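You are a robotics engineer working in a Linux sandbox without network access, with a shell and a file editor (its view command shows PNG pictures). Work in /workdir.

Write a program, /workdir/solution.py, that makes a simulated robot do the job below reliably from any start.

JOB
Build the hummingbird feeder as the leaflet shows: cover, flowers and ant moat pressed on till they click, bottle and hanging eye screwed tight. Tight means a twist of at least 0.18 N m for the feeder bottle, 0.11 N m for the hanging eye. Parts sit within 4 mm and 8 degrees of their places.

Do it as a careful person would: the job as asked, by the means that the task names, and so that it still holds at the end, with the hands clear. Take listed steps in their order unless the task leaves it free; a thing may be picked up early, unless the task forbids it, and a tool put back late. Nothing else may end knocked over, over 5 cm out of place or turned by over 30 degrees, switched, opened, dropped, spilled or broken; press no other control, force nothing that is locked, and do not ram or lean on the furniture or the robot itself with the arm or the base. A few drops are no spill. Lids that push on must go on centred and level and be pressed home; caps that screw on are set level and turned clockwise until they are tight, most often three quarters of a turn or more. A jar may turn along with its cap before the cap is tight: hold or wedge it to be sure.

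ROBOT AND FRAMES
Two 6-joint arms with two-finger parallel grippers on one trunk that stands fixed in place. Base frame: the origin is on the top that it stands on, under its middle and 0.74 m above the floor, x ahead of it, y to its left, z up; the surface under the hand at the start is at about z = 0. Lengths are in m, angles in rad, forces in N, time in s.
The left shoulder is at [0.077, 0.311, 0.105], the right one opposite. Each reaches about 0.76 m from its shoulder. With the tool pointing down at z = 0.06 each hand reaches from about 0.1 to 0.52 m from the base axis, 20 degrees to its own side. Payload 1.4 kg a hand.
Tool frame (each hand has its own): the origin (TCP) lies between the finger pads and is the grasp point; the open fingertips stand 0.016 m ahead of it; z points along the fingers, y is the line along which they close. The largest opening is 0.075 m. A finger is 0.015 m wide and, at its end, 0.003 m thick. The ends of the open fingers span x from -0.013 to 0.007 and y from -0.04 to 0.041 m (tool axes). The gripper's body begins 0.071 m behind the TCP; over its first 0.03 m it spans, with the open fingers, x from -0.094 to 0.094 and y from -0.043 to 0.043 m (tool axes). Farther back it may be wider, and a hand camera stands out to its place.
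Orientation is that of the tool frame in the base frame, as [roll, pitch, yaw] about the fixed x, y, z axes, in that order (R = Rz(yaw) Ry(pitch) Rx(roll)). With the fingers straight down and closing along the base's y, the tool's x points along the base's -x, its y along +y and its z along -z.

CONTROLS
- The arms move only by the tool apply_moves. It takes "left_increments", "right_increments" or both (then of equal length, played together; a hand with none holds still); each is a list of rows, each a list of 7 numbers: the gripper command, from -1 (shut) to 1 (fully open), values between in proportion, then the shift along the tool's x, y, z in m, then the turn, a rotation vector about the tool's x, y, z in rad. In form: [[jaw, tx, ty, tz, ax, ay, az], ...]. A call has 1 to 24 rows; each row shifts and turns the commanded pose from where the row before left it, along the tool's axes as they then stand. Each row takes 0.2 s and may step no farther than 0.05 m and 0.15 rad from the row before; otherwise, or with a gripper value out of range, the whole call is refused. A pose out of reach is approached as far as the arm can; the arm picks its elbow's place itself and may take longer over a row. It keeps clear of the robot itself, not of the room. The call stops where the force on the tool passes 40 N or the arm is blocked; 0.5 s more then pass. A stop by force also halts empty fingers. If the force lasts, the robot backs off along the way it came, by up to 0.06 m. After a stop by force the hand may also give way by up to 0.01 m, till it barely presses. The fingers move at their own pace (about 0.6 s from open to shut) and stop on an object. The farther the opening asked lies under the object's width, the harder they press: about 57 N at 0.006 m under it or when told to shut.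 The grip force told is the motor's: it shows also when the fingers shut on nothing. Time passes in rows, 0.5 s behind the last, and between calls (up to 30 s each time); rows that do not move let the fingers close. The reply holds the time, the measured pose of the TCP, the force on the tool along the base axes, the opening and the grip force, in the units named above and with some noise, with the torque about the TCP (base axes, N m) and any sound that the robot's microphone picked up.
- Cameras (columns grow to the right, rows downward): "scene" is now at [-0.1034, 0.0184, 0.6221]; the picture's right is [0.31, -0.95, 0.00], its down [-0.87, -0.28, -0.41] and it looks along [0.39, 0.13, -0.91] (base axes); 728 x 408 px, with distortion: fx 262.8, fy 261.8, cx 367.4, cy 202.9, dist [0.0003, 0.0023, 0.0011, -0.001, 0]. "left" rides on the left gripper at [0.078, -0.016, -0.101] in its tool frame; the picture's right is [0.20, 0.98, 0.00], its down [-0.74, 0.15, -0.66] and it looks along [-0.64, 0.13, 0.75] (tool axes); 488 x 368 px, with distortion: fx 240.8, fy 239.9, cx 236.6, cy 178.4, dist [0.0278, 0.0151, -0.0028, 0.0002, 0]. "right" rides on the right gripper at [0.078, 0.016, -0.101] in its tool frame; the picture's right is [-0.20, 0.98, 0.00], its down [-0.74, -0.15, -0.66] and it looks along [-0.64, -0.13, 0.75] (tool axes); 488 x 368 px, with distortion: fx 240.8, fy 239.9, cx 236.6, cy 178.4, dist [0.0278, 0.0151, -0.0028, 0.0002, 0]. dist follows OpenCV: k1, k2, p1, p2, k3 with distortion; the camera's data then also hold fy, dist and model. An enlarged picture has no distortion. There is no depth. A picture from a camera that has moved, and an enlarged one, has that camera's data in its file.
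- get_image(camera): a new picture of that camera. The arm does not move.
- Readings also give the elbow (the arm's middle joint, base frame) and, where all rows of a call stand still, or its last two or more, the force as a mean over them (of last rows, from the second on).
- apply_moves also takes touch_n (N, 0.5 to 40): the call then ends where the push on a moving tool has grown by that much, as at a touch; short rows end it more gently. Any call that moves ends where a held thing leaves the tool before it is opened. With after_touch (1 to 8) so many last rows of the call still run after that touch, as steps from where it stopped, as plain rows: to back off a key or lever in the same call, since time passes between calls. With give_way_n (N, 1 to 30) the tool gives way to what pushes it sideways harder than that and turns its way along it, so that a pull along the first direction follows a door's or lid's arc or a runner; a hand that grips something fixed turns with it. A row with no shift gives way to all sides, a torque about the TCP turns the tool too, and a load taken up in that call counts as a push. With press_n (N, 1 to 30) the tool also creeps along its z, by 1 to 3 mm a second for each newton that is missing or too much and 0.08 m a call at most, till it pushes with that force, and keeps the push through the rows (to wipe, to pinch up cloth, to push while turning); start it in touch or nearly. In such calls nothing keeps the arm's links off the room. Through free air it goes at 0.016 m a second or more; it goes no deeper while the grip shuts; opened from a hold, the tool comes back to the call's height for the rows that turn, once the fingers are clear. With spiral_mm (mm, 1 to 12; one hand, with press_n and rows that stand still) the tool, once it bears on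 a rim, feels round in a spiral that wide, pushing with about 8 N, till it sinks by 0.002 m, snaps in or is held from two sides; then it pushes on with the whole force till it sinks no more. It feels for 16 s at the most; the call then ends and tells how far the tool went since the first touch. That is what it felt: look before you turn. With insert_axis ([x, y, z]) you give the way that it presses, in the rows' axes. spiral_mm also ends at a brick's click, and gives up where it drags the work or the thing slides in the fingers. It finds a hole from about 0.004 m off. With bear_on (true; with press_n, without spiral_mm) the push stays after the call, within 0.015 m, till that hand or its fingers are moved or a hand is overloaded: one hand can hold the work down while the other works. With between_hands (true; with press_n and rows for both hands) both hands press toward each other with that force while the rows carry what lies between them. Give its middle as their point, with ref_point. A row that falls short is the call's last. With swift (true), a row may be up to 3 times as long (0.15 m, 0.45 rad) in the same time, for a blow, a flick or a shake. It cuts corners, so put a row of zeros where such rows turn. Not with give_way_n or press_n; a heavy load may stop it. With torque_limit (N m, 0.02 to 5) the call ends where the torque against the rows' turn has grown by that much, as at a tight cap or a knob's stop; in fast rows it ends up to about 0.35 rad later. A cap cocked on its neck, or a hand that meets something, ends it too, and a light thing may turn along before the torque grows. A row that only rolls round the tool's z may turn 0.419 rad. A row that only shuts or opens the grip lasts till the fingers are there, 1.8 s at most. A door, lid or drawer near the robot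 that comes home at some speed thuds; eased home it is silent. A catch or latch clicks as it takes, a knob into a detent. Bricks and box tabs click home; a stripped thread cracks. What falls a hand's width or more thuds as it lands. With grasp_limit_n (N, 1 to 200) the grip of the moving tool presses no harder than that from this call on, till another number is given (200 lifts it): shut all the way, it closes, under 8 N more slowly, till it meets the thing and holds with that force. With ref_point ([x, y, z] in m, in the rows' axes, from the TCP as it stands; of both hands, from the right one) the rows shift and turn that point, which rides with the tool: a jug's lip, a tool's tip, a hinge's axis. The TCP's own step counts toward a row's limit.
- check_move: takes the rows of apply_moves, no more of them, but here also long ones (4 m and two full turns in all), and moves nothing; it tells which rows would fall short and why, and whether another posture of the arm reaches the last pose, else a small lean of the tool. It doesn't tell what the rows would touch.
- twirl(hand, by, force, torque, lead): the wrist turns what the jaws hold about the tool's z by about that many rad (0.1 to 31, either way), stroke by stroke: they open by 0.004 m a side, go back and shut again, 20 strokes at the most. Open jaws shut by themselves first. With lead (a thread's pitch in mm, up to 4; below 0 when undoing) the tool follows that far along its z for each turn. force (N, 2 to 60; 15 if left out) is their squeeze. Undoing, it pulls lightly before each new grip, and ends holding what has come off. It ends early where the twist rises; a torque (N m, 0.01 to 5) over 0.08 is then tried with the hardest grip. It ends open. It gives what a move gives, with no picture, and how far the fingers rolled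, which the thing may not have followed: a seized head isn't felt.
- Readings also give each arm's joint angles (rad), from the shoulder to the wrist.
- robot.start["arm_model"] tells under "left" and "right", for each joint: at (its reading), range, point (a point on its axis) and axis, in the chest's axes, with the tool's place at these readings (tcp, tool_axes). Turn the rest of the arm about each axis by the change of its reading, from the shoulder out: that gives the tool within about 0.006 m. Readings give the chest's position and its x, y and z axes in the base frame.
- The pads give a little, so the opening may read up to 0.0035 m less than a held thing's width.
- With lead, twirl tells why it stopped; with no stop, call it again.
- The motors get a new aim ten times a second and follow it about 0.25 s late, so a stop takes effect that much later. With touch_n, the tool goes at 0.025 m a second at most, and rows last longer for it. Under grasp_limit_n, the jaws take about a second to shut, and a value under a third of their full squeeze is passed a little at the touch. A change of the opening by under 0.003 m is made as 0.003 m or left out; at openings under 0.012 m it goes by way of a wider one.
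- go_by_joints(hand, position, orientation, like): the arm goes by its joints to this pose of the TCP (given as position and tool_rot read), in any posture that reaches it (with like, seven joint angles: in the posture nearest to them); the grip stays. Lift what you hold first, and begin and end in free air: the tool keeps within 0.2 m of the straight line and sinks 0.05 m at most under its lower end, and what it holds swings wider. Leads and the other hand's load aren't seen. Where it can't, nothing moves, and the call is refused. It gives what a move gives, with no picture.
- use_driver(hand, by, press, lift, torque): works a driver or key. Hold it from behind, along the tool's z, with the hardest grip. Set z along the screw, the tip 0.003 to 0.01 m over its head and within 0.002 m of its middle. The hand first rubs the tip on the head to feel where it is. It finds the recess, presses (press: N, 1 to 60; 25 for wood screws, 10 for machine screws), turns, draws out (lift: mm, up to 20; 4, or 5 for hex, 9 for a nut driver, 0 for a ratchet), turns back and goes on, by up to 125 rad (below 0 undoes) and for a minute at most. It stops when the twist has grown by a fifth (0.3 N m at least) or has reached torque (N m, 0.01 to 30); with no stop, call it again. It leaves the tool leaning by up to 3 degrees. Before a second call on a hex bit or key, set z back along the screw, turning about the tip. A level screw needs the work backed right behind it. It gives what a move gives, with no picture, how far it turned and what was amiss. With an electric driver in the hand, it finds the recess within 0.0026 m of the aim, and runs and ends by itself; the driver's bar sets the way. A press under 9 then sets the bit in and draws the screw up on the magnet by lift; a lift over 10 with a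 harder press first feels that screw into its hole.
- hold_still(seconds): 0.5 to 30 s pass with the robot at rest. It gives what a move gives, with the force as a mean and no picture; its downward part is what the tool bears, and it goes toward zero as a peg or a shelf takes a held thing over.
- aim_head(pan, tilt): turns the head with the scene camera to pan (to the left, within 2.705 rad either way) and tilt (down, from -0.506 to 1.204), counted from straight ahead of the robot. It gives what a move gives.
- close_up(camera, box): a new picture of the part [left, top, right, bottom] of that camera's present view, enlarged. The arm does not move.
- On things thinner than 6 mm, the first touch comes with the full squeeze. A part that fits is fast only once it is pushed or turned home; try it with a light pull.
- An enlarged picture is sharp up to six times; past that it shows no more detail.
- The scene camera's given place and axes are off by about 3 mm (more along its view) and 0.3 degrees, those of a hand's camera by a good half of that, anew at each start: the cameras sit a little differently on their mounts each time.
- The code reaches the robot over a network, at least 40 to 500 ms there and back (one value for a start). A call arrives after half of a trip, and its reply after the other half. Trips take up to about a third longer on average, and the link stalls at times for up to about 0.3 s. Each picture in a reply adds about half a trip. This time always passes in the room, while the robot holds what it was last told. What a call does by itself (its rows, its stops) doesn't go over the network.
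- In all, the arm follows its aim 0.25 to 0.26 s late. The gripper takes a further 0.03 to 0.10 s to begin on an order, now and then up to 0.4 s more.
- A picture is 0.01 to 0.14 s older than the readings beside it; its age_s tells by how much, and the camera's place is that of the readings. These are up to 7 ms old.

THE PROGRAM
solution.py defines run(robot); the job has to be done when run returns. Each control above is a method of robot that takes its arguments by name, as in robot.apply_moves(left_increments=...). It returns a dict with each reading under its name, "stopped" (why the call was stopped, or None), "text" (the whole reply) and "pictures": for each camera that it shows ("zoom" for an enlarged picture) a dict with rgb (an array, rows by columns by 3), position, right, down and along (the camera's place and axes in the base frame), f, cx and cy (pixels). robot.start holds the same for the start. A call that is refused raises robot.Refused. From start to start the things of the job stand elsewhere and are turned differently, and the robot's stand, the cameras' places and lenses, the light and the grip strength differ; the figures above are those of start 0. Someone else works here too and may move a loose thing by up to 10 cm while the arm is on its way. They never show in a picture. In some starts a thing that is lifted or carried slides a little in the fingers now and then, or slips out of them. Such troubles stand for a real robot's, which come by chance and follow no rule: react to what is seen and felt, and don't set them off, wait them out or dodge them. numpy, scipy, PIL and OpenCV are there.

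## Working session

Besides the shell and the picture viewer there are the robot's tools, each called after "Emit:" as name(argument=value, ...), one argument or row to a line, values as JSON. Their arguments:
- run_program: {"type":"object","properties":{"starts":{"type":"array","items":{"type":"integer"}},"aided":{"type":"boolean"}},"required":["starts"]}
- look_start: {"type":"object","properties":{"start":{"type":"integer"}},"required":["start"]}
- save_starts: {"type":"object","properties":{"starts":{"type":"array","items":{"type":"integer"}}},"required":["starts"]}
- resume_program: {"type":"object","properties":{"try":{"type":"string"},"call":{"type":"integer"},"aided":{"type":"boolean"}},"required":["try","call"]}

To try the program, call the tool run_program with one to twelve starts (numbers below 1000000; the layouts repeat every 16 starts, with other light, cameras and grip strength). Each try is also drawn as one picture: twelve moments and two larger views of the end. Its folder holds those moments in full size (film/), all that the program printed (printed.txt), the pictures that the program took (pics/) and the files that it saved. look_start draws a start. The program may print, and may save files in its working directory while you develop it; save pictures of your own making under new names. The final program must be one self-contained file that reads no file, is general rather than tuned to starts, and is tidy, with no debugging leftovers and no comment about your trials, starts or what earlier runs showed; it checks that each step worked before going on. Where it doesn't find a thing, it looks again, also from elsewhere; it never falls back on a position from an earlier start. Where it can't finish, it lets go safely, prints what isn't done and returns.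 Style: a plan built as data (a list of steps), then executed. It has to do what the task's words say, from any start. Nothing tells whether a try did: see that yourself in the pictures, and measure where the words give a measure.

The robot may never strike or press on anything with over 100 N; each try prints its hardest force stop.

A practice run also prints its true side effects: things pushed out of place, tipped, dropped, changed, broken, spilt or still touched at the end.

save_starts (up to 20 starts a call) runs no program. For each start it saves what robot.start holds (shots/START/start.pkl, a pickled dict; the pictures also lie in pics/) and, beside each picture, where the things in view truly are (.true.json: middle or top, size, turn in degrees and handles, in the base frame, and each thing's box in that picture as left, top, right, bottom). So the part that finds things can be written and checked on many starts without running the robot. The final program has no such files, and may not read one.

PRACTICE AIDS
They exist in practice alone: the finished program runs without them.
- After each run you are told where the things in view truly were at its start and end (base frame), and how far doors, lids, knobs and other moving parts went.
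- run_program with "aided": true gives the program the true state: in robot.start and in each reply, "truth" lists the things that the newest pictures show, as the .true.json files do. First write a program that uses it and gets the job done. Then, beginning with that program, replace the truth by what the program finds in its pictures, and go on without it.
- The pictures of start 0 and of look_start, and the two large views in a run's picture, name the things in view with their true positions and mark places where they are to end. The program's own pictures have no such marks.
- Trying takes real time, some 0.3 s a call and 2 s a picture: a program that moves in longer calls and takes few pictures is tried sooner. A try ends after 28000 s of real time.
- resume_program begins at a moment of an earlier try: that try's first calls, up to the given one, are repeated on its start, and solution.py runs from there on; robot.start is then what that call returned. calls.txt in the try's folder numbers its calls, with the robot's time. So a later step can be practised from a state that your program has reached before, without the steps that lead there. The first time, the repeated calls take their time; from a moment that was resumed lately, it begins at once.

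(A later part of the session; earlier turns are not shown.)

```bash
cd /workdir && cat src/e_arm.py src/f_sight.py
```

```text
from d_belief import *  # BUILD


# --------------------------------------------------------------------------------------
# An arm: its kinematics, the errors of its readings, and moves that allow for joint friction
# --------------------------------------------------------------------------------------

LINKS = np.array([(0, 0, 0), (0.02, 0, 0.105), (0, 0, 0.264), (0, 0, 0.2523), (0, 0, 0.074), (0, 0, 0)])
JOINT_AXES = np.eye(3)[[2, 1, 1, 1, 0, 2]]
WRIST_TO_TCP = pose([0.044, 0, 0.1663])
JOINT_RANGES = np.array([(-2.55, 2.55), (-0.85, 2.059), (0.3, 2.814), (-1.296, 1.776), (-1.3, 1.3), (-2.059, 2.059)])
STIFFNESS = np.array([80.0, 80, 80, 10, 10, 10])
MASSES = [(1, 1.2, (0, 0, 0.132)), (2, 0.85, (0, 0, 0.126)), (3, 0.5, (0, 0, 0.044)), (5, 1.0, (0.004, 0, 0.056))]
USUAL_WEIGHT = np.array([0, -6.3, -4.7, 0, 0, 0])
USUAL_DRAG = np.array([[0] * 6, [0] * 6, [9, 20, 15, 13, 16, 16], [0, 3, 3, 0, 0, 0]]) / 1000
SLIP_STEP = 0.006  # a joint sticks, so it cannot be moved by less than this (rad)


class Failure(Exception):
    """A part of the job did not work out."""


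def link_frames(base, joints):
    """The frames of the six links and of the tool, for joint angles of any leading shape."""
    joints = np.asarray(joints, float)
    frames, T = [], base
    for i, (shift, axis) in enumerate(zip(LINKS, JOINT_AXES)):
        K, angle = np.pad(skew(axis), (0, 1)), joints[..., i, None, None]
        T = T @ (pose(shift) + np.sin(angle) * K + (1 - np.cos(angle)) * (K @ K))
        frames.append(T)
    return np.stack(frames + [T @ WRIST_TO_TCP], -3)


def joint_motions(frames, point):
    """How a point on the tool shifts, and the tool turns, with each joint."""
    axes = np.einsum("jab,jb->ja", frames[:6, :3, :3], JOINT_AXES)
    return np.vstack([np.cross(axes, point - frames[:6, :3, 3]).T, axes.T])


def leeway(joints):
    """How far the joints are from the nearest end of their ranges."""
    return np.minimum(joints - JOINT_RANGES[:, 0], JOINT_RANGES[:, 1] - joints).min(-1)


def camera_pose(data):
    axes = np.array([data["right"], data["down"], data["along"]], float).T
    return pose(data["position"], Rotation.from_matrix(axes).as_matrix())


class Camera(Frame):
    def __init__(self, belief, parent, nominal, spread, name, data):
        super().__init__(belief, parent, nominal, spread)
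        self.name, self.f = name, float(data["f"])
        self.middle = np.array([data["cx"], data["cy"]], float)
        self.size = np.array(np.shape(data["rgb"])[1::-1], float)

    def pixels(self, points):
        seen = apply(inv(self.pose), points)
        return seen[..., :2] / np.maximum(seen[..., 2:], 0.01) * self.f + self.middle

    def box(self, points):
        """The smallest box of the picture's proportions that shows the points and is still sharp."""
        pixels = np.clip(self.pixels(points), 0, self.size)
        half = self.size / 2 * np.clip((np.ptp(pixels, axis=0) / self.size).max() * 1.04, 1 / 6, 1)
        middle = np.clip((pixels.min(0) + pixels.max(0)) / 2, half, self.size - half)
        return [int(round(v)) for v in (*(middle - half), *(middle + half))]


class Arm(Frame):
    """The arm's own frame is the end of its linkage. Joint angles are "read" as the motors tell
    them; a "posture" is the joint angles at which a perfect arm has its hand where this one truly is."""

    STRAY = deviations(0.6, 0.6, 0.17, 0.17)

    def __init__(self, belief, name, start):
        self.name = name
        self.base = pose([*np.add(start["arm_model"][name]["point"][0], start["chest position"])[:2], 0])
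        self.reading = self.solve(self.read_pose(start))
        self.drag, self.ripple = USUAL_DRAG.copy(), np.zeros(6)
        self.doubt = np.diag(np.repeat([0, 0.004, 0.002, 0.004, 0.0015], 6)) ** 2
        self.lose_aim()
        self.opening = self.jaw = float(start[name + "_grip_width"])
        self.load = self.hold = None
        self.steadying = self.gentle = False
        self.mishaps = []  # postures in which it has failed to take hold
        self.taken_up = np.zeros(6)
        self.errors = belief.add(np.r_[[0.03] * 6, 0, 0.002, 0.002, 0.003, 0.003, 0.003, [0.0015] * 6])
        super().__init__(belief, Frame(belief, None, self.base, deviations(10, 3, 0.9, 0.2)), None, self.STRAY)
        self.hand = Frame(belief, self, np.eye(4), deviations(3, 4, 0.7, 0.7))
        data = start["pictures"][name]
        mount = inv(self.read_pose(start)) @ camera_pose(data)
        self.camera = Camera(belief, self.hand, mount, deviations(2, 2.5, 0.2, 0.2), name, data)

    def read_pose(self, reply):
        return pose(reply[self.name + "_position"], Rotation.from_euler("xyz", reply[self.name + "_tool_rot"]).as_matrix())

    def lose_aim(self):
        """The robot's commanded pose is unknown, except that it is near the reading."""
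        frames = link_frames(self.base, self.reading)
        J = joint_motions(frames, np.zeros(3))
        self.aim = self.reading.copy()
        self.doubt[:6] = self.doubt[:, :6] = 0
        self.doubt[:6, :6] = J @ J.T * 0.012 ** 2

    def weight(self, reading):
        """The torque of gravity on each joint."""
        frames, weight = link_frames(self.base, reading), np.zeros(6)
        for link, mass, point in MASSES:
            weight[:link + 1] += 9.81 * mass * joint_motions(frames, apply(frames[link], point))[2, :link + 1]
        return weight

    def drag_terms(self, reading):
        weight = self.weight(reading)
        return np.array([np.ones(6), weight - USUAL_WEIGHT, np.ones(6), np.abs(weight) - np.abs(USUAL_WEIGHT)])

    def droop_and_friction(self, reading):
        """How far each joint hangs behind its aim, and how far friction holds it back either way.
        Both grow with the weight on the joint; the ripple holds only near where the joint stands."""
        parts = self.drag * self.drag_terms(reading)
        ripple = self.ripple * np.exp(-np.abs(reading - self.reading) / 0.08)
        return parts[0] + parts[1] + ripple, np.clip(parts[2] + parts[3], 0.005, 0.05)

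    @property
    def strain(self):
        """How hard each motor pulls, as a share of its joint's friction."""
        droop, friction = self.droop_and_friction(self.reading)
        return (self.aim - droop - self.reading) / friction

    def take_reading(self, reply):
        reading = self.solve(self.read_pose(reply))
        self.belief.fade(self.slot, np.exp(-0.04 - norm(reading - self.reading) / 1.5), self.STRAY)
        self.ripple *= np.exp(-np.abs(reading - self.reading) / 0.08)
        self.reading, self.opening = reading, float(reply[self.name + "_grip_width"])
        self.taken_up = np.tanh(2 * self.strain)
        self.force = np.array(reply.get(self.name + "_mean force", reply[self.name + "_ft_force"]), float)
        self.moment = np.array(reply[self.name + "_moment"], float)

    def tool(self, joints):
        return link_frames(self.base, joints)[..., 6, :, :]

    def solve(self, T):
        """The joint angles for tool poses of any leading shape; out of reach they are out of range."""
        x, y, z = np.moveaxis((T @ inv(WRIST_TO_TCP))[..., :3, 3] - self.base[:3, 3], -1, 0)
        swing = np.arctan2(y, x)
        cos, sin = np.cos(swing)[..., None], np.sin(swing)[..., None]
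        ahead, aside = cos * T[..., 0, :3] + sin * T[..., 1, :3], cos * T[..., 1, :3] - sin * T[..., 0, :3]
        pitch = np.arctan2(ahead[..., 2], T[..., 2, 2]) % (2 * np.pi)
        upper, fore, wrist = LINKS[2:5, 2]
        out, up = np.hypot(x, y) - LINKS[1, 0] - wrist * np.sin(pitch), z - LINKS[1, 2] - wrist * np.cos(pitch)
        elbow = np.arccos(np.clip((out ** 2 + up ** 2 - upper ** 2 - fore ** 2) / (2 * upper * fore), -1, 1))
        shoulder = np.arctan2(out, up) - np.arctan2(fore * np.sin(elbow), upper + fore * np.cos(elbow))
        return np.stack([swing, shoulder, elbow, pitch - shoulder - elbow, -np.arcsin(np.clip(aside[..., 2], -1, 1)),
                         np.arctan2(aside[..., 0], aside[..., 1])], -1)

    def error_terms(self, reading):
        """Each joint is off by a constant, by a sag under gravity and by its backlash."""
        return np.hstack([np.eye(6), np.diag(self.weight(reading)), -np.diag(self.taken_up)])

    def true_joints(self, reading):
        return reading + self.error_terms(reading) @ self.belief.mean[self.errors]

    def local_at(self, reading):
        return nudge(link_frames(np.eye(4), self.true_joints(reading))[6], self.belief.mean[self.slot])

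    @property
    def local(self):
        return self.local_at(self.reading)

    def jacobian(self, point):
        return joint_motions(link_frames(self.carrier, self.true_joints(self.reading)), point)

    def motion(self):
        M = super().motion()
        M[:, self.errors] = self.jacobian(np.zeros(3)) @ self.error_terms(self.reading)
        return M

    @property
    def posture(self):
        return self.solve(self.hand.pose)

    def readings_for(self, postures):
        readings, offset = [], self.reading - self.posture
        for posture in postures:
            for _ in range(3):
                reached = self.solve(self.carrier @ self.local_at(posture + offset) @ self.hand.local)
                offset = np.clip(offset + posture - reached, -0.2, 0.2)
            readings.append(posture + offset)
        return np.array(readings)

    def aims_along(self, readings):
        """Aims that lead each joint along a path by as much as its friction holds it back, and
        then ease off; also the strain and the reading to be expected at the path's end."""
        strain, backlash, aims = np.clip(self.strain, -0.6, 0.6), self.belief.mean[self.errors][12:], []
        for before, after in zip([self.reading, *readings], readings):
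            droop, friction = self.droop_and_friction(after)
            previous, strain = strain, np.clip(strain + 800 * (after - before), -1, 1)
            if np.abs(strain - previous).max() > 0.8 and (not aims or np.abs(after - before).max() < 0.02):
                aims.append(before + droop + 0.8 * strain * friction)
            expected = after + backlash * (np.tanh(2 * strain) - self.taken_up)
            aims.append(expected + droop + strain * friction)
        return aims + [aims[-1], aims[-1], aims[-1] - 0.4 * strain * friction], strain, expected

    def rows(self, aims):
        """Rows for apply_moves that take the commanded pose through the aims."""
        rows, T = [], self.tool(self.aim)
        for aim in np.clip(aims, JOINT_RANGES[:, 0], JOINT_RANGES[:, 1]):
            whole = gap(T, self.tool(aim))
            count = int(max(norm(whole[:3]) / 0.044, norm(whole[3:]) / 0.135, np.abs(aim - self.aim).max() / 0.14)) + 1
            for following in self.tool(np.linspace(self.aim, aim, count + 1)[1:]):
                step, T = inv(T) @ following, following
                rows.append([float(v) for v in (np.clip(2 * self.jaw / WIDEST - 1, -1, 1), *step[:3, 3], *rotvec(step))])
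            self.aim = aim
        return rows

    def learn(self, readings, strain, expected):
        """After a move through free air, correct the commanded pose, the droop and the friction."""
        moved = ((readings[-1] - readings[-6:]) * strain > SLIP_STEP).any(0) & (np.abs(strain) == 1)
        to_joints = np.linalg.inv(joint_motions(link_frames(self.base, self.aim), np.zeros(3)))
        terms = self.drag_terms(self.reading) * [np.ones(6), np.ones(6), strain, strain]
        H = np.hstack([-to_joints, *map(np.diag, terms)])[moved]
        way = 0.1 + norm(np.diff(readings, axis=0)).sum()
        missed = np.clip(expected - self.reading, -0.03, 0.03) * moved
        self.doubt += np.diag(np.repeat([0, 0.0006, 0, 0.0004, 0], 6)) ** 2 * way
        gain = self.doubt @ H.T @ np.linalg.inv(H @ self.doubt @ H.T + np.eye(len(H)) * 0.0035 ** 2)
        change = gain @ missed[moved]
        self.doubt -= gain @ H @ self.doubt
        self.aim, self.drag = self.aim + to_joints @ change[:6], self.drag + change[6:].reshape(4, 6)
from e_arm import *  # BUILD


# --------------------------------------------------------------------------------------
# Looking: finding the parts and measuring where they are
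# --------------------------------------------------------------------------------------

SURE, SURER, CERTAIN = 0.55, 0.68, 0.8  # shares of a shape's edges that a picture bears out
PATCH = 0.1
PATCHES = [np.array([x, y, 0]) for x in (0.08, 0.28, 0.48, 0.68) for y in (-0.3, 0.1, 0.5)]
AS_LAID_OUT = deviations(5, 0.5, 0.3, 8)
AS_FALLEN = deviations(12, 15, 14, 14)


class Sight:
    backdrop = ()  # the leaflet and the wall, each as the planes that bound it

    def __init__(self, robot):
        self.robot = robot
        self.random = np.random.default_rng(0)
        self.belief = Belief()
        self.arms = [Arm(self.belief, name, robot.start) for name in ("left", "right")]
        self.things = [Thing(self.belief, kind) for kind in KINDS.values() for _ in range(kind.count)]
        data = robot.start["pictures"]["scene"]
        head = Frame(self.belief, None, camera_pose(data), np.zeros(6))
        self.scene = Camera(self.belief, head, np.eye(4), deviations(3, 5, 0.3, 0.3), "scene", data)

    def all(self, name):
        return [thing for thing in self.things if thing.name == name]

    def missing(self, name=None):
        return [thing for thing in self.things if not thing.found and name in (None, thing.name)]

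    def other(self, arm):
        return self.arms[arm is self.arms[0]]

    def snap(self, camera, points):
        data = self.robot.close_up(camera=camera.name, box=camera.box(points))["pictures"]["zoom"]
        if camera is self.scene:
            camera.parent.nominal = camera_pose(data)
        return Picture(data)

    def snap_thing(self, camera, thing):
        margin = 3 * MM + 2.5 * np.sqrt(np.trace(thing.spread_from(camera)[:2, :2]) / 2)
        points = apply(thing.pose, thing.shape.edges[::5, :3])
        return self.snap(camera, np.vstack([points + way for way in around(4) @ camera.pose[:3, :3].T * margin]))

    def blockers(self, camera, thing):
        back = inv(camera.pose)
        others = [(other.shape, back @ other.pose) for other in self.things if other.found and other is not thing]
        if thing.kind.sunk and 2 * MM < thing.pose[2, 3] < BOARD_TOP and lean(thing.pose) < 0.3:
            others.append((BOARD, back @ pose([*thing.pose[:2, 3], 0])))
        return others + [(gripper_shape(round(arm.opening, 4)), back @ arm.hand.pose) for arm in self.arms]

    def best_fit(self, picture, shape, expected, spread, blockers, tries):
        """The best of several fits that begin at different likely poses."""
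        reach = 3 * np.sqrt(np.linalg.eigvalsh(spread[:2, :2])[1])
        wide = 2 * spread + np.diag(deviations(0.3, 0.5, 0.3, 0.3) ** 2)
        close = reach * picture.f / expected[2, 3] < 12
        best = picture.fit(shape, expected, wide, blockers, 0.0 if close else reach)
        for _ in range(tries):
            if best.support > CERTAIN:
                break
            start = nudge(expected, self.random.multivariate_normal(np.zeros(6), wide / 2))
            fit = picture.fit(shape, expected, wide, blockers, 1.3 * reach + MM, start)
            fit = picture.fit(shape, expected, wide, blockers, start=fit.pose)
            if np.abs(gap(fit.pose, best.pose)[:3]).max() < 0.3 * MM and fit.support > SURE:
                return fit
            best = max(best, fit, key=lambda f: f.support * f.count ** 0.3)
        return best

    def take_in(self, picture, camera, frame, shape, fit):
        """Update the belief with a fit; one that comes as a surprise means that the thing has moved."""
        sight, pixel = fit.pose[:3, 3], fit.pose[2, 3] / picture.f
        coarse = 0.3 * pixel / shape.radius
        noise = np.diag([0.3 * pixel] * 3 + [1.5 * coarse] * 3) ** 2
        noise[:3, :3] += np.outer(sight, sight) * coarse ** 2
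        before = self.belief.state()
        surprise = frame.observe(camera, fit, noise)
        if surprise > 30:
            self.belief.restore(before)
            frame.loosen(deviations(1, 1, 1, 1) * np.sqrt(surprise / 30))
            frame.observe(camera, fit, noise)
        return surprise

    def ground(self, thing, place, reach=0.0):
        """The height of the highest other part that stands within reach of a place."""
        cylinders = np.vstack([np.zeros(4)] + [other.bulk() for other in self.things if other.found and other is not thing])
        return cylinders[norm(cylinders[:, :2] - place[:2]) < cylinders[:, 2] + reach, 3].max(initial=0.0)

    def from_backdrop(self, spheres):
        """The least distance of each set of spheres from the leaflet and the wall."""
        apart = np.ones(spheres.shape[:-1])
        for planes in self.backdrop:
            apart = np.minimum(apart, (spheres[..., :3] @ planes[:, :3].T + planes[:, 3]).max(-1) - spheres[..., 3])
        return apart.min(-1)

    def can_rest(self, thing, T):
        """Whether a thing at a pose would lie on something, and not within the robot."""
        centre = apply(T, thing.kind.shape.centre)
        top = max(BOARD_TOP, thing.kind.rest * MM, self.ground(thing, centre, thing.kind.shape.radius))
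        from_robot = min(norm(centre[:2] - place) for place in [np.zeros(2)] + [arm.base[:2, 3] for arm in self.arms])
        return -18 * MM < thing.bottom(T) < top + 18 * MM and from_robot > 0.06

    def is_printed(self, camera, place):
        """Whether the camera sees the leaflet behind a place, so that a thing there may be only a picture."""
        ray = place - camera.pose[:3, 3]
        return self.from_backdrop(np.array([[*(place - ray * place[2] / ray[2]), 0]])) < 0

    def look(self, camera, thing, tries=3, sure=SURE):
        """Measure a thing where it is expected; tells whether it was seen there."""
        if np.abs(camera.pixels(thing.centre) / camera.size - 0.5).max() > 0.5 + 2 * thing.shape.radius:
            return False
        picture = self.snap_thing(camera, thing)
        expected, spread = thing.seen_from(camera)[0], thing.spread_from(camera)
        fit = self.best_fit(picture, thing.shape, expected, spread, self.blockers(camera, thing), tries)
        seen = fit.support > sure and fit.count > 30
        surprise = 0  # DEV
        if seen:
            surprise = self.take_in(picture, camera, thing, thing.shape, fit)
        DEV.looked(self, picture, camera, thing, expected, fit, surprise)  # DEV
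        return seen

    def look_around(self, camera, thing):
        """As look, but also for a thing that has shifted or tipped a little."""
        if self.look(camera, thing):
            return True
        before = self.belief.state()
        for spread, tries, sure in ((deviations(2, 2, 4, 4), 8, SURE), (deviations(6, 6, 14, 14), 20, SURER)):
            thing.loosen(spread)
            if self.look(camera, thing, tries, sure):
                return True
        self.belief.restore(before)
        return False

    def look_at_fingers(self, arm):
        """Measure how the camera sits on its hand."""
        shape = gripper_shape(round(arm.opening, 4))
        picture = self.snap(arm.camera, apply(arm.hand.pose, shape.edges[:, :3] + UP * 10 * MM))
        fit = self.best_fit(picture, shape, inv(arm.camera.local), arm.hand.spread_from(arm.camera), (), 4)
        if fit.support > 0.7:
            self.take_in(picture, arm.camera, arm.hand, shape, fit)
        DEV.note("fingers", arm.name, fit.support, self.belief.mean[arm.camera.slot] / MM)  # DEV
        return fit.support > 0.7

    def candidates(self, camera, picture, kind, middle, reach, step, fallen):
        """Scores and poses, best first, at which a kind of thing may rest with its centre near a place."""
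        back, moves = inv(camera.pose), grid(reach, step)
        if kind.shape.plain:
            width = int(2 * kind.shape.radius * picture.f / norm(apply(back, middle))) + 1
            share = cv2.blur(picture.colour(kind.shape.colour), (width, width))
            pixels = picture.project(apply(back, middle + moves))
            moves = moves[(picture.sample(share, pixels[None])[0] > 0.06) & picture.contains(pixels)]
        board = [(BOARD, back @ pose([*middle[:2], 0]))] if kind.sunk and not fallen else []
        found = []
        for stance in kind.stances((15 if step > MM else 7.5) * DEG, fallen) if len(moves) else []:
            T = pose(middle) @ stance @ pose(-kind.shape.centre)
            score = picture.scores(kind.shape, back @ T, moves @ back[:3, :3].T, step, board)
            for _ in range(kind.count + 1):
                best = score.argmax()
                found.append((score[best], pose(moves[best]) @ T))
                score = np.where(norm(moves - moves[best]) < kind.shape.radius, 0, score)
        found = [(score, T) for score, T in found if score > 0.1 and not self.is_taken(camera, kind, T)]
        return sorted(found, key=lambda item: -item[0])

    def is_taken(self, camera, kind, T):
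        """Whether what the camera sees there is a known thing."""
        eye = camera.pose[:3, 3]
        ray = unit(apply(T, kind.shape.centre) - eye)
        return any(norm(np.cross(thing.centre - eye, ray)) < 15 * MM for thing in self.things
                   if thing.found and (thing.kind.shape.colour == kind.shape.colour or not kind.shape.plain))

    def sighting(self, camera, thing, place, reach, fallen):
        """Look closely whether a thing rests with its centre near a place. Returns the best fit, if
        there is one, with the pose that it began at and its picture."""
        shape, spread, back = thing.kind.shape, AS_FALLEN if fallen else AS_LAID_OUT, inv(camera.pose)
        way_up = (camera.pose[:3, 3] - place) / (camera.pose[2, 3] - place[2])
        for _ in range(10 * fallen):
            place = place + way_up * 5 * MM * (place[2] - shape.centre[2] < self.ground(thing, place))
        picture = self.snap(camera, place + around(8) @ camera.pose[:3, :3].T * (shape.radius + reach + 7 * MM))
        before, sightings = (thing.parent, thing.nominal, self.belief.state()), []
        for _, T in self.candidates(camera, picture, thing.kind, place, reach, reach / (8 + 4 * fallen), fallen)[:3 + 9 * fallen]:
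            for _ in range(1 + fallen):
                thing.place(None, T, spread)
                fit = picture.fit(shape, back @ T, thing.spread_from(camera), self.blockers(camera, thing))
                start, T = T, camera.pose @ fit.pose
            clear = fit.support > (SURER if fallen else SURE) and fit.count > 30 + 30 * fallen
            if clear and self.can_rest(thing, T) and not self.is_taken(camera, thing.kind, T):
                sightings.append((fit, start, picture))
        thing.parent, thing.nominal = before[:2]
        self.belief.restore(before[2])
        DEV.note("recognise", camera.name, thing.name, fallen, place / MM, np.array([10 * s[0].support for s in sightings]))  # DEV
        sightings or DEV.missed(picture, camera, thing, place)  # DEV
        return sorted(sightings, key=lambda item: item[0].worth)[-1:]

    def recognise(self, camera, things, places, reach, fallen):
        """Find things of one kind at the places, of those given, where they show most clearly."""
        things, sightings = list(things), []
        for place in places:
            if sum(fit.support > CERTAIN for fit, _, _ in sightings) < len(things):
                sightings += self.sighting(camera, things[0], place, reach, fallen)
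        for fit, start, picture in sorted(sightings, key=lambda item: -item[0].worth):
            if things and not self.is_taken(camera, things[0].kind, camera.pose @ fit.pose):
                thing = things.pop(0)
                thing.place(None, start, AS_FALLEN if fallen else AS_LAID_OUT)
                thing.found = True
                self.take_in(picture, camera, thing, thing.kind.shape, fit)
                DEV.looked(self, picture, camera, thing, fit.pose, fit, 0)  # DEV

    def search(self, camera, names, patches, fallen=False):
        """Search patches of the table for the things of these names that are not found."""
        found = {name: [] for name in names if self.missing(name)}
        for middle in patches if found else []:
            halves = middle + around(2, np.pi / 2) * PATCH
            picture = self.snap(camera, np.vstack([half + around(8) * (PATCH + 0.09) for half in halves]))
            for name, half in itertools.product(found, halves):
                kind = KINDS[name]
                height = 25 * MM if fallen else kind.rest * MM + kind.shape.centre[2]
                found[name] += self.candidates(camera, picture, kind, np.r_[half[:2], height], PATCH, 2.5 * MM, fallen)
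        for name, scored in found.items():
            places = []
            for _, T in sorted(scored, key=lambda item: -item[0]):
                place = apply(T, KINDS[name].shape.centre)
                if all(norm(place - other) > 20 * MM for other in places) and not (fallen and self.is_printed(camera, place)):
                    places.append(place)
            self.recognise(camera, self.missing(name), places[:KINDS[name].count + 6], (15 if fallen else 8) * MM, fallen)
```

```bash
cd /workdir && cat src/g_motion.py src/h_setup.py
```

```text
from f_sight import *  # BUILD


# --------------------------------------------------------------------------------------
# Moving: keeping clear of things, travelling, and fine alignment
# --------------------------------------------------------------------------------------

HEAD_POLE = [(0, 0, 0.06, 0.04), (-0.01, 0, 0.045, 0.8), (-0.06, 0, 0.045, 0.8)]
LOW_THINGS = 25 * MM  # the jig and the parts board are lower than this
FOLDED = np.array([0.0, -0.35, 1.68, 1.4, 0.0, 0.0])
LEANING = np.array([0.0, 0.3, 1.02, 1.62, 0.0, 0.0])
JERKINESS = np.array([1.0, 1.8, 2.2, 1.0, 1.0, 3.0]) / 1000  # how far a joint misses a small step (rad)


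def hand_spheres(arm, opening):
    """Spheres (x, y, z, radius) that make up a hand, in its own frame."""
    sections, spheres = np.array(FINGER_SECTIONS), []
    for z in (14, 8, 0, -11, -24, -40, -56):
        x0, x1, inner, outer = [np.interp(z, sections[:, 0], column) for column in sections.T[1:]]
        radius = max(2.0, (outer - inner) / 2)
        spheres += [(x, side * (opening / MM / 2 + (inner + outer) / 2), z, radius)
                    for x in np.linspace(x0 + radius, x1 - radius, 3) for side in (1, -1)]
    spheres += [(x, y * (12 + opening / MM / 2), -84, 24) for x in (-76, -44, -12) for y in (-1, 0, 1)]
    spheres += [(-44, 0, z, 42) for z in (-125, -165, -200)]
    lens = arm.camera.nominal[:3, 3] / MM
    spheres += [(*(lens + (8, 0, -10)), 22), (50, lens[1], -125, 12), (20, lens[1], -140, 12)]
    return np.array(spheres) * MM


def distances(spheres, cylinders):
    """The least distance of each set of spheres from upright cylinders that stand on the table."""
    aside = np.hypot(*(spheres[..., None, k] - cylinders[:, k] for k in (0, 1))) - cylinders[:, 2]
    above = spheres[..., None, 2] - cylinders[:, 3]
    apart = np.where((aside > 0) & (above > 0), np.hypot(aside, above), np.maximum(aside, above))
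    return (apart.min(-1) - spheres[..., 3]).min(-1)


def carried(frames, spheres):
    """Spheres given in a frame, in the base frame for each pose of it."""
    centres = spheres[:, :3] @ np.swapaxes(frames[..., :3, :3], -1, -2) + frames[..., None, :3, 3]
    return np.concatenate([centres, np.broadcast_to(spheres[:, 3:], centres[..., :1].shape)], -1)


class Motion(Sight):
    snaps = 0  # how many snap joints were heard to close, less those heard to come apart

    def link_spheres(self, frames):
        along = np.array([(0, 0, z, 0.04) for z in (0.0, 0.06, 0.12, 0.19, 0.255)])
        return np.concatenate([carried(frames[..., link, :, :], along) for link in (1, 2)], -2)

    def obstacles(self, arm, without=()):
        cylinders = [HEAD_POLE] + [[(*arm.base[:2, 3], 0.055, 0.15), (*self.other(arm).base[:2, 3], 0.07, 0.35)]]
        cylinders += [thing.bulk() for thing in self.things
                      if thing.found and thing is not arm.load and thing not in without]
        return np.vstack(cylinders)

    def keep_out(self, arm, postures, spheres):
        """For each posture, how far the arm is from what the robot refuses, which goes by its
        readings: a hand at the pole, its shoulder or a mounting plate, or a wrist over its own base."""
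        frames = link_frames(arm.base, postures + arm.reading - arm.posture)
        zones = [(0, 0, 0.046, 1), (*arm.base[:2, 3], 0.07, 0.15)]
        zones += [(either.base[0, 3], either.base[1, 3] + y, 0.046, 0.058) for either in self.arms for y in (-0.076, 0, 0.076)]
        wrist_out = ((frames[:, 5, :3, 3] - arm.base[:3, 3]) * frames[:, 0, :3, 0]).sum(1)
        return np.minimum(distances(carried(frames[:, 6], spheres), np.array(zones)), wrist_out - 0.05)

    def clearance(self, arm, postures, opening, cylinders, floor=0.0, load=None):
        """For each posture, the least distance of the hand and its load from everything else."""
        frames, spheres = link_frames(arm.base, postures), hand_spheres(arm, opening)
        allowed = self.keep_out(arm, postures, spheres)
        if load:
            points = load.shape.edges[:, :3]
            points = points[np.unique(np.round(points / 0.012), axis=0, return_index=True)[1]]
            spheres = np.vstack([spheres, np.c_[apply(load.local, points), np.full(len(points), 2 * MM)]])
        spheres, (upper_arm, forearm) = carried(frames[:, 6], spheres), np.split(self.link_spheres(frames), 2, 1)
        bulky = spheres[:, spheres[0, :, 3] > 0.02]
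        from_self = norm(bulky[:, :, None, :3] - upper_arm[:, None, :, :3]) - bulky[:, :, None, 3] - 0.04
        both = np.concatenate([spheres, forearm], 1)
        return np.min([distances(both, cylinders), self.from_backdrop(both), from_self.min((1, 2)),
                       (spheres[..., 2] - spheres[..., 3]).min(1) - floor, allowed], 0)

    def hands_apart(self, arm, hands, opening):
        """For each pose of a hand, its least distance from the other hand."""
        other = self.other(arm)
        mine, theirs = carried(hands, hand_spheres(arm, opening)), carried(other.hand.pose, hand_spheres(other, other.opening))
        return (norm(mine[..., None, :3] - theirs[:, :3]) - mine[..., None, 3] - theirs[:, 3]).min((-1, -2))

    def route(self, arm, goal):
        """Corner postures of a way to a goal that keeps clear of everything."""
        other = self.other(arm)
        frames = link_frames(other.base, other.posture)
        x, y, z, radius = np.vstack([self.link_spheres(frames), carried(frames[6], hand_spheres(other, WIDEST))[::4]]).T
        cylinders = np.vstack([self.obstacles(arm), np.c_[x, y, radius + 0.02, z + radius]])
        start = arm.posture
        ends = self.clearance(arm, np.array([start, goal]), arm.opening, cylinders, LOW_THINGS, arm.load)

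        def rated(corners):
            legs = zip(corners, corners[1:])
            postures = np.vstack([np.linspace(a, b, int(np.abs(b - a).max() / 0.05) + 2) for a, b in legs])
            places = arm.tool(postures)[:, :3, 3]
            wanted = np.min([end + 0.2 * norm(places - place) for end, place in zip(ends, places[[0, -1]])], 0)
            free = self.clearance(arm, postures, arm.opening, cylinders, LOW_THINGS, arm.load)
            lack = np.maximum(np.minimum(wanted, 0.028) - free - 3 * MM, 0)
            return 200 * (lack.max() + lack.mean()) + norm(np.diff(corners, axis=0)).sum(), lack.max(), corners

        direct = np.linspace(start, goal, 4)
        best = rated(direct)
        shortenings = 20 * (best[1] > 0)
        for _ in range(300):
            corners = best[2].copy()
            if best[1]:
                corners[1:3] += self.random.normal([0, -0.7, -0.2, 0, 0, 0], 0.5, (2, 6)) * self.random.choice([0.05, 0.12, 0.3])
            elif shortenings:
                corners += (direct - corners) * self.random.choice([0, 0, 0.2, 0.5], (4, 6))
                shortenings -= 1
            else:
                break
            corners[1:3] = np.clip(corners[1:3], JOINT_RANGES[:, 0] + 0.14, JOINT_RANGES[:, 1] - 0.14)
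            best = min(best, rated(corners), key=lambda item: item[0])
        DEV.note("route", best[0], best[1] / MM, _, level=2)  # DEV
        if best[1] > 0.012:
            raise Failure(f"the {arm.name} arm has no clear way")
        return best[2]

    def play(self, arm, aims, **options):
        """Send aims to the robot; tells whether the call was stopped."""
        rows = arm.rows(aims)
        for first in range(0, len(rows), 24):
            reply = self.robot.apply_moves(**{arm.name + "_increments": rows[first:first + 24]}, **options)
            for either in self.arms:
                either.take_reading(reply)
            heard = str(reply.get("heard"))
            self.snaps += heard.count("snap") - heard.count("pop")
            DEV.played(self, arm, reply)  # DEV
            if reply["stopped"] or "out of reach" in reply["text"]:
                arm.lose_aim()
                return True
        return False

    def follow(self, arm, readings, free=True):
        """Move along a path of joint readings; free tells that nothing will be touched."""
        aims, strain, expected = arm.aims_along(readings)
        start = arm.reading
        if self.play(arm, aims):
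            raise Failure(f"the {arm.name} arm was stopped on its way")
        DEV.note("  follow", arm.name, (expected - arm.reading) / MM, "s", strain, "cB", np.array(arm.droop_and_friction(arm.reading)) / MM, level=2)  # DEV
        if free:
            arm.learn(np.vstack([start, readings]), strain, expected)

    def travel(self, arm, goal):
        corners = self.route(arm, goal)
        lengths = np.cumsum([0] + [max(np.abs(b - a).max(), 3 * norm(gap(arm.tool(a), arm.tool(b))[:3])) + 1e-9
                                   for a, b in zip(corners, corners[1:])])
        count = int(lengths[-1] / 0.1) + 4
        speeds = np.minimum(np.minimum(np.arange(count), np.arange(count)[::-1]) + 0.5, 3)
        along = np.cumsum(speeds) / speeds.sum() * lengths[-1]
        self.follow(arm, arm.readings_for(np.array([np.interp(along, lengths, joint) for joint in corners.T]).T))

    def straight(self, arm, goal, step=6 * MM, free=True):
        """Move the hand along a straight line, as far as the arm can."""
        postures = arm.solve(line_to(arm.hand.pose, goal, step))
        postures = postures[np.cumprod(leeway(postures) > min(0.0, leeway(arm.posture))) > 0]
        if len(postures):
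            self.follow(arm, arm.readings_for(postures), free)

    def park(self, arm, swing):
        """Swing an arm outward, out of the scene camera's view and out of the other arm's way."""
        for swing in np.linspace(swing, 0, 8):
            goal = (LEANING if swing > 1.5 else FOLDED) + np.eye(6)[0] * swing * np.sign(arm.base[1, 3])
            if self.clearance(arm, np.linspace(FOLDED, goal, 12), WIDEST, np.array(HEAD_POLE)).min() > 0:
                break
        if np.abs(goal - arm.posture).max() > 0.15:
            self.travel(arm, goal)

    def trim(self, arm, frame, goal, weights):
        """Work the hand or its load to a goal close by, going by the readings, until the weighted
        error is below one. It uses as few joints as will do, and frees them with short pulses."""
        boost = np.zeros(6)
        for _ in range(8):
            weighted, wanted = weights @ arm.jacobian(frame.pose[:3, 3]), weights @ gap(frame.pose, goal)

            def solution(joints):
                used = weighted * joints
                step = np.linalg.solve(used.T @ used + np.eye(6), used.T @ wanted)
                return np.sum((wanted - used @ step) ** 2) + np.sum((JERKINESS * used) ** 2), step

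            left, step = min(map(solution, itertools.product((0, 1), repeat=6)), key=lambda item: item[0])
            if np.abs(wanted).max() < 0.9 or left > wanted @ wanted - 0.7:
                break
            before, way = arm.reading, np.sign(np.round(step, 5))
            if np.abs(step).max() > 2 * SLIP_STEP:
                self.follow(arm, np.array([before + step]))
            else:
                droop, friction = arm.droop_and_friction(before)
                self.play(arm, [before + droop + way * (1.15 * friction + boost) + 1.4 * step, before + droop + step])
                moved = np.sign(arm.reading - before) * (np.abs(arm.reading - before) > 0.0017)
                boost += 0.002 * np.abs(way) * np.where(moved == way, -1, 1)
                arm.ripple = np.clip(arm.ripple + 0.003 * (way - moved), -0.01, 0.01)
            DEV.note("  trim", wanted, "step", step / MM, "got", (arm.reading - before) / MM, level=1)  # DEV
from g_motion import *  # BUILD


# --------------------------------------------------------------------------------------
# Getting to know the table and the arms
# --------------------------------------------------------------------------------------

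# How far the left and the right arm are swung aside, and the head's pan and tilt
LOOKOUTS = [((2.0, 0.0), 0.25, 1.0), ((2.42, 1.2), 0.5, 0.95), ((1.3, -0.3), -0.1, 1.1)]

# Planes (outward normal, offset) from the middle of the leaflet's lower edge, with y pointing to the wall
LEAFLET_PLANES = np.array([(0, -0.866, 0.5, 0), (0, 0, 1, -0.265), (1, 0, 0, -0.21), (-1, 0, 0, -0.21)])
WALL_PLANES = np.array([(0, -1, 0, 0.24)])


class Survey(Motion):
    leaflet_score = 0.0

    def stand_up(self, arm):
        """Raise a hand over everything that may be on the table."""
        T = arm.hand.pose
        outward = np.cross(unit((T - arm.base)[:3, 3] * [1, 1, 0]), UP)
        self.straight(arm, pose([*T[:2, 3], 0.19], rot(0.55 * outward) @ T[:3, :3]), 20 * MM)

    def find_backdrop(self):
        """Find the leaflet behind the row of parts. Until it is seen, all of that side is kept clear of."""
        dish, cover = self.all("dish")[0], self.all("cover")[0]
        if not (dish.found and cover.found) or dish.fitted:
            return
        sides = [pose(dish.centre * [1, 1, 0], UP * (heading(dish.pose) + turn)) for turn in dish.kind.turns()]
        sides.sort(key=lambda side: abs(side[:3, 1] @ (dish.centre - cover.centre)))
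        nearest = max(sides[:2], key=lambda side: side[:3, 1] @ dish.centre) @ pose([0, 0.14, 0])
        self.backdrop = self.backdrop or [LEAFLET_PLANES[:2] @ inv(nearest), WALL_PLANES @ inv(nearest)]
        picture = self.snap(self.scene, apply(nearest, list(itertools.product((-0.36, 0.36), (0, 0.2), (0, 0.27)))))
        back, moves = inv(self.scene.pose), grid(0.2, 6 * MM)
        for T in (nearest @ spin(angle * DEG) for angle in range(-20, 21, 2)):
            scores = picture.scores(LEAFLET, back @ T, moves @ back[:3, :3].T, 6 * MM)
            if scores.max() > max(SURE, self.leaflet_score):
                self.leaflet_score = scores.max()
                self.backdrop[0] = LEAFLET_PLANES @ inv(pose(moves[scores.argmax()]) @ T)
        DEV.note("leaflet", self.leaflet_score, self.backdrop[0] * 100)  # DEV

    def survey(self, after_fall=False):
        """Check every loose thing with the scene camera and search for those that are missing."""
        unchecked = [thing for thing in self.things if thing.found and not thing.parent]
        for lookout in LOOKOUTS:
            swings, pan, tilt = lookout
            for arm, swing in sorted(zip(self.arms, swings), key=lambda item: abs(item[0].hand.pose[1, 3])):
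                self.park(arm, swing)
            self.robot.aim_head(pan=pan, tilt=tilt)
            self.snap(self.scene, np.array(PATCHES))
            while unchecked:
                thing = unchecked.pop()
                thing.found = self.look(self.scene, thing) or thing.fitted
            self.search(self.scene, KINDS, PATCHES)
            if after_fall or lookout is LOOKOUTS[-1]:
                self.search(self.scene, KINDS, PATCHES, fallen=True)
            self.find_backdrop()
            if not self.missing():
                return

    def hunt(self, thing):
        """Look for a thing with the hands' cameras, from several sides of where it was last."""
        for arm in sorted(self.arms, key=lambda arm: norm(thing.centre - arm.base[:3, 3])):
            for posture in [] if arm.load else self.viewpoints(arm, thing, 3):
                self.stand_aside(self.other(arm))
                arm.jaw = WIDEST
                self.travel(arm, posture)
                thing.found = self.look_around(arm.camera, thing)
                self.search(arm.camera, [thing.name], [thing.centre], fallen=True)
                if thing.found:
                    return

    def viewpoints(self, arm, thing, count):
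        """Postures, as unlike each other as may be, from which a hand's camera faces a thing."""
        turns = self.random.uniform([-0.3, -0.7, -np.pi], [0.3, 0.3, np.pi], (600, 3))
        hands = np.array([pose(thing.centre) @ spin(z) @ DOWN @ pose(turn=[x, y, 0]) @ pose(UP * -0.115)
                          for x, y, z in turns])
        postures = arm.solve(hands)
        postures = postures[leeway(postures) > 0.12]
        if len(postures):
            postures = postures[self.clearance(arm, postures, WIDEST, self.obstacles(arm), LOW_THINGS) > 0.035]
        chosen = [postures[norm(postures[:, 4:]).argmin()]] if len(postures) else []
        while 0 < len(chosen) < min(count, len(postures)):
            apart = norm((postures[:, None] - np.array(chosen)) * [1, 1, 1, 1, 2, 0.6]).min(1)
            chosen.append(postures[apart.argmax()])
        return chosen[:1] + sorted(chosen[1:], key=lambda posture: posture[5])

    def calibrate(self, arm):
        """Learn the errors of an arm's readings by looking at the large parts from several sides."""
        seen = 0
        large = sorted(self.all("dish") + self.all("cover"), key=lambda thing: norm(thing.centre - arm.base[:3, 3]))
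        for thing, count in zip(large, (4, 2)):
            for posture in self.viewpoints(arm, thing, count):
                self.travel(arm, posture)
                self.look_at_fingers(arm)
                seen += self.look(arm.camera, thing, tries=12)
        DEV.note("calibrated", arm.name, self.belief.mean[arm.errors] / MM, self.belief.mean[arm.parent.slot] / MM, self.belief.mean[arm.hand.slot] / MM)  # DEV
        if seen < 3:
            raise Failure(f"the {arm.name} hand's camera could not make out the dish and the cover")
        self.stand_aside(arm)

    def stand_aside(self, arm):
        self.park(arm, LOOKOUTS[0][0][self.arms.index(arm)])

    def prepare(self):
        for arm in self.arms:
            self.stand_up(arm)
        self.search(self.scene, ("dish", "cover"), PATCHES)
        self.find_backdrop()
        self.survey()
        for thing in self.all("dish") + self.all("cover"):
            if not thing.found:
                raise Failure(f"the {thing.name} cannot be found")
        for thing in self.things:
            thing.home = thing.centre
        self.all("dish")[0].fitted = True
        DEV.note("missing", [t.name for t in self.things if not t.found])  # DEV
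        for arm in self.arms[::-1]:
            self.calibrate(arm)
```

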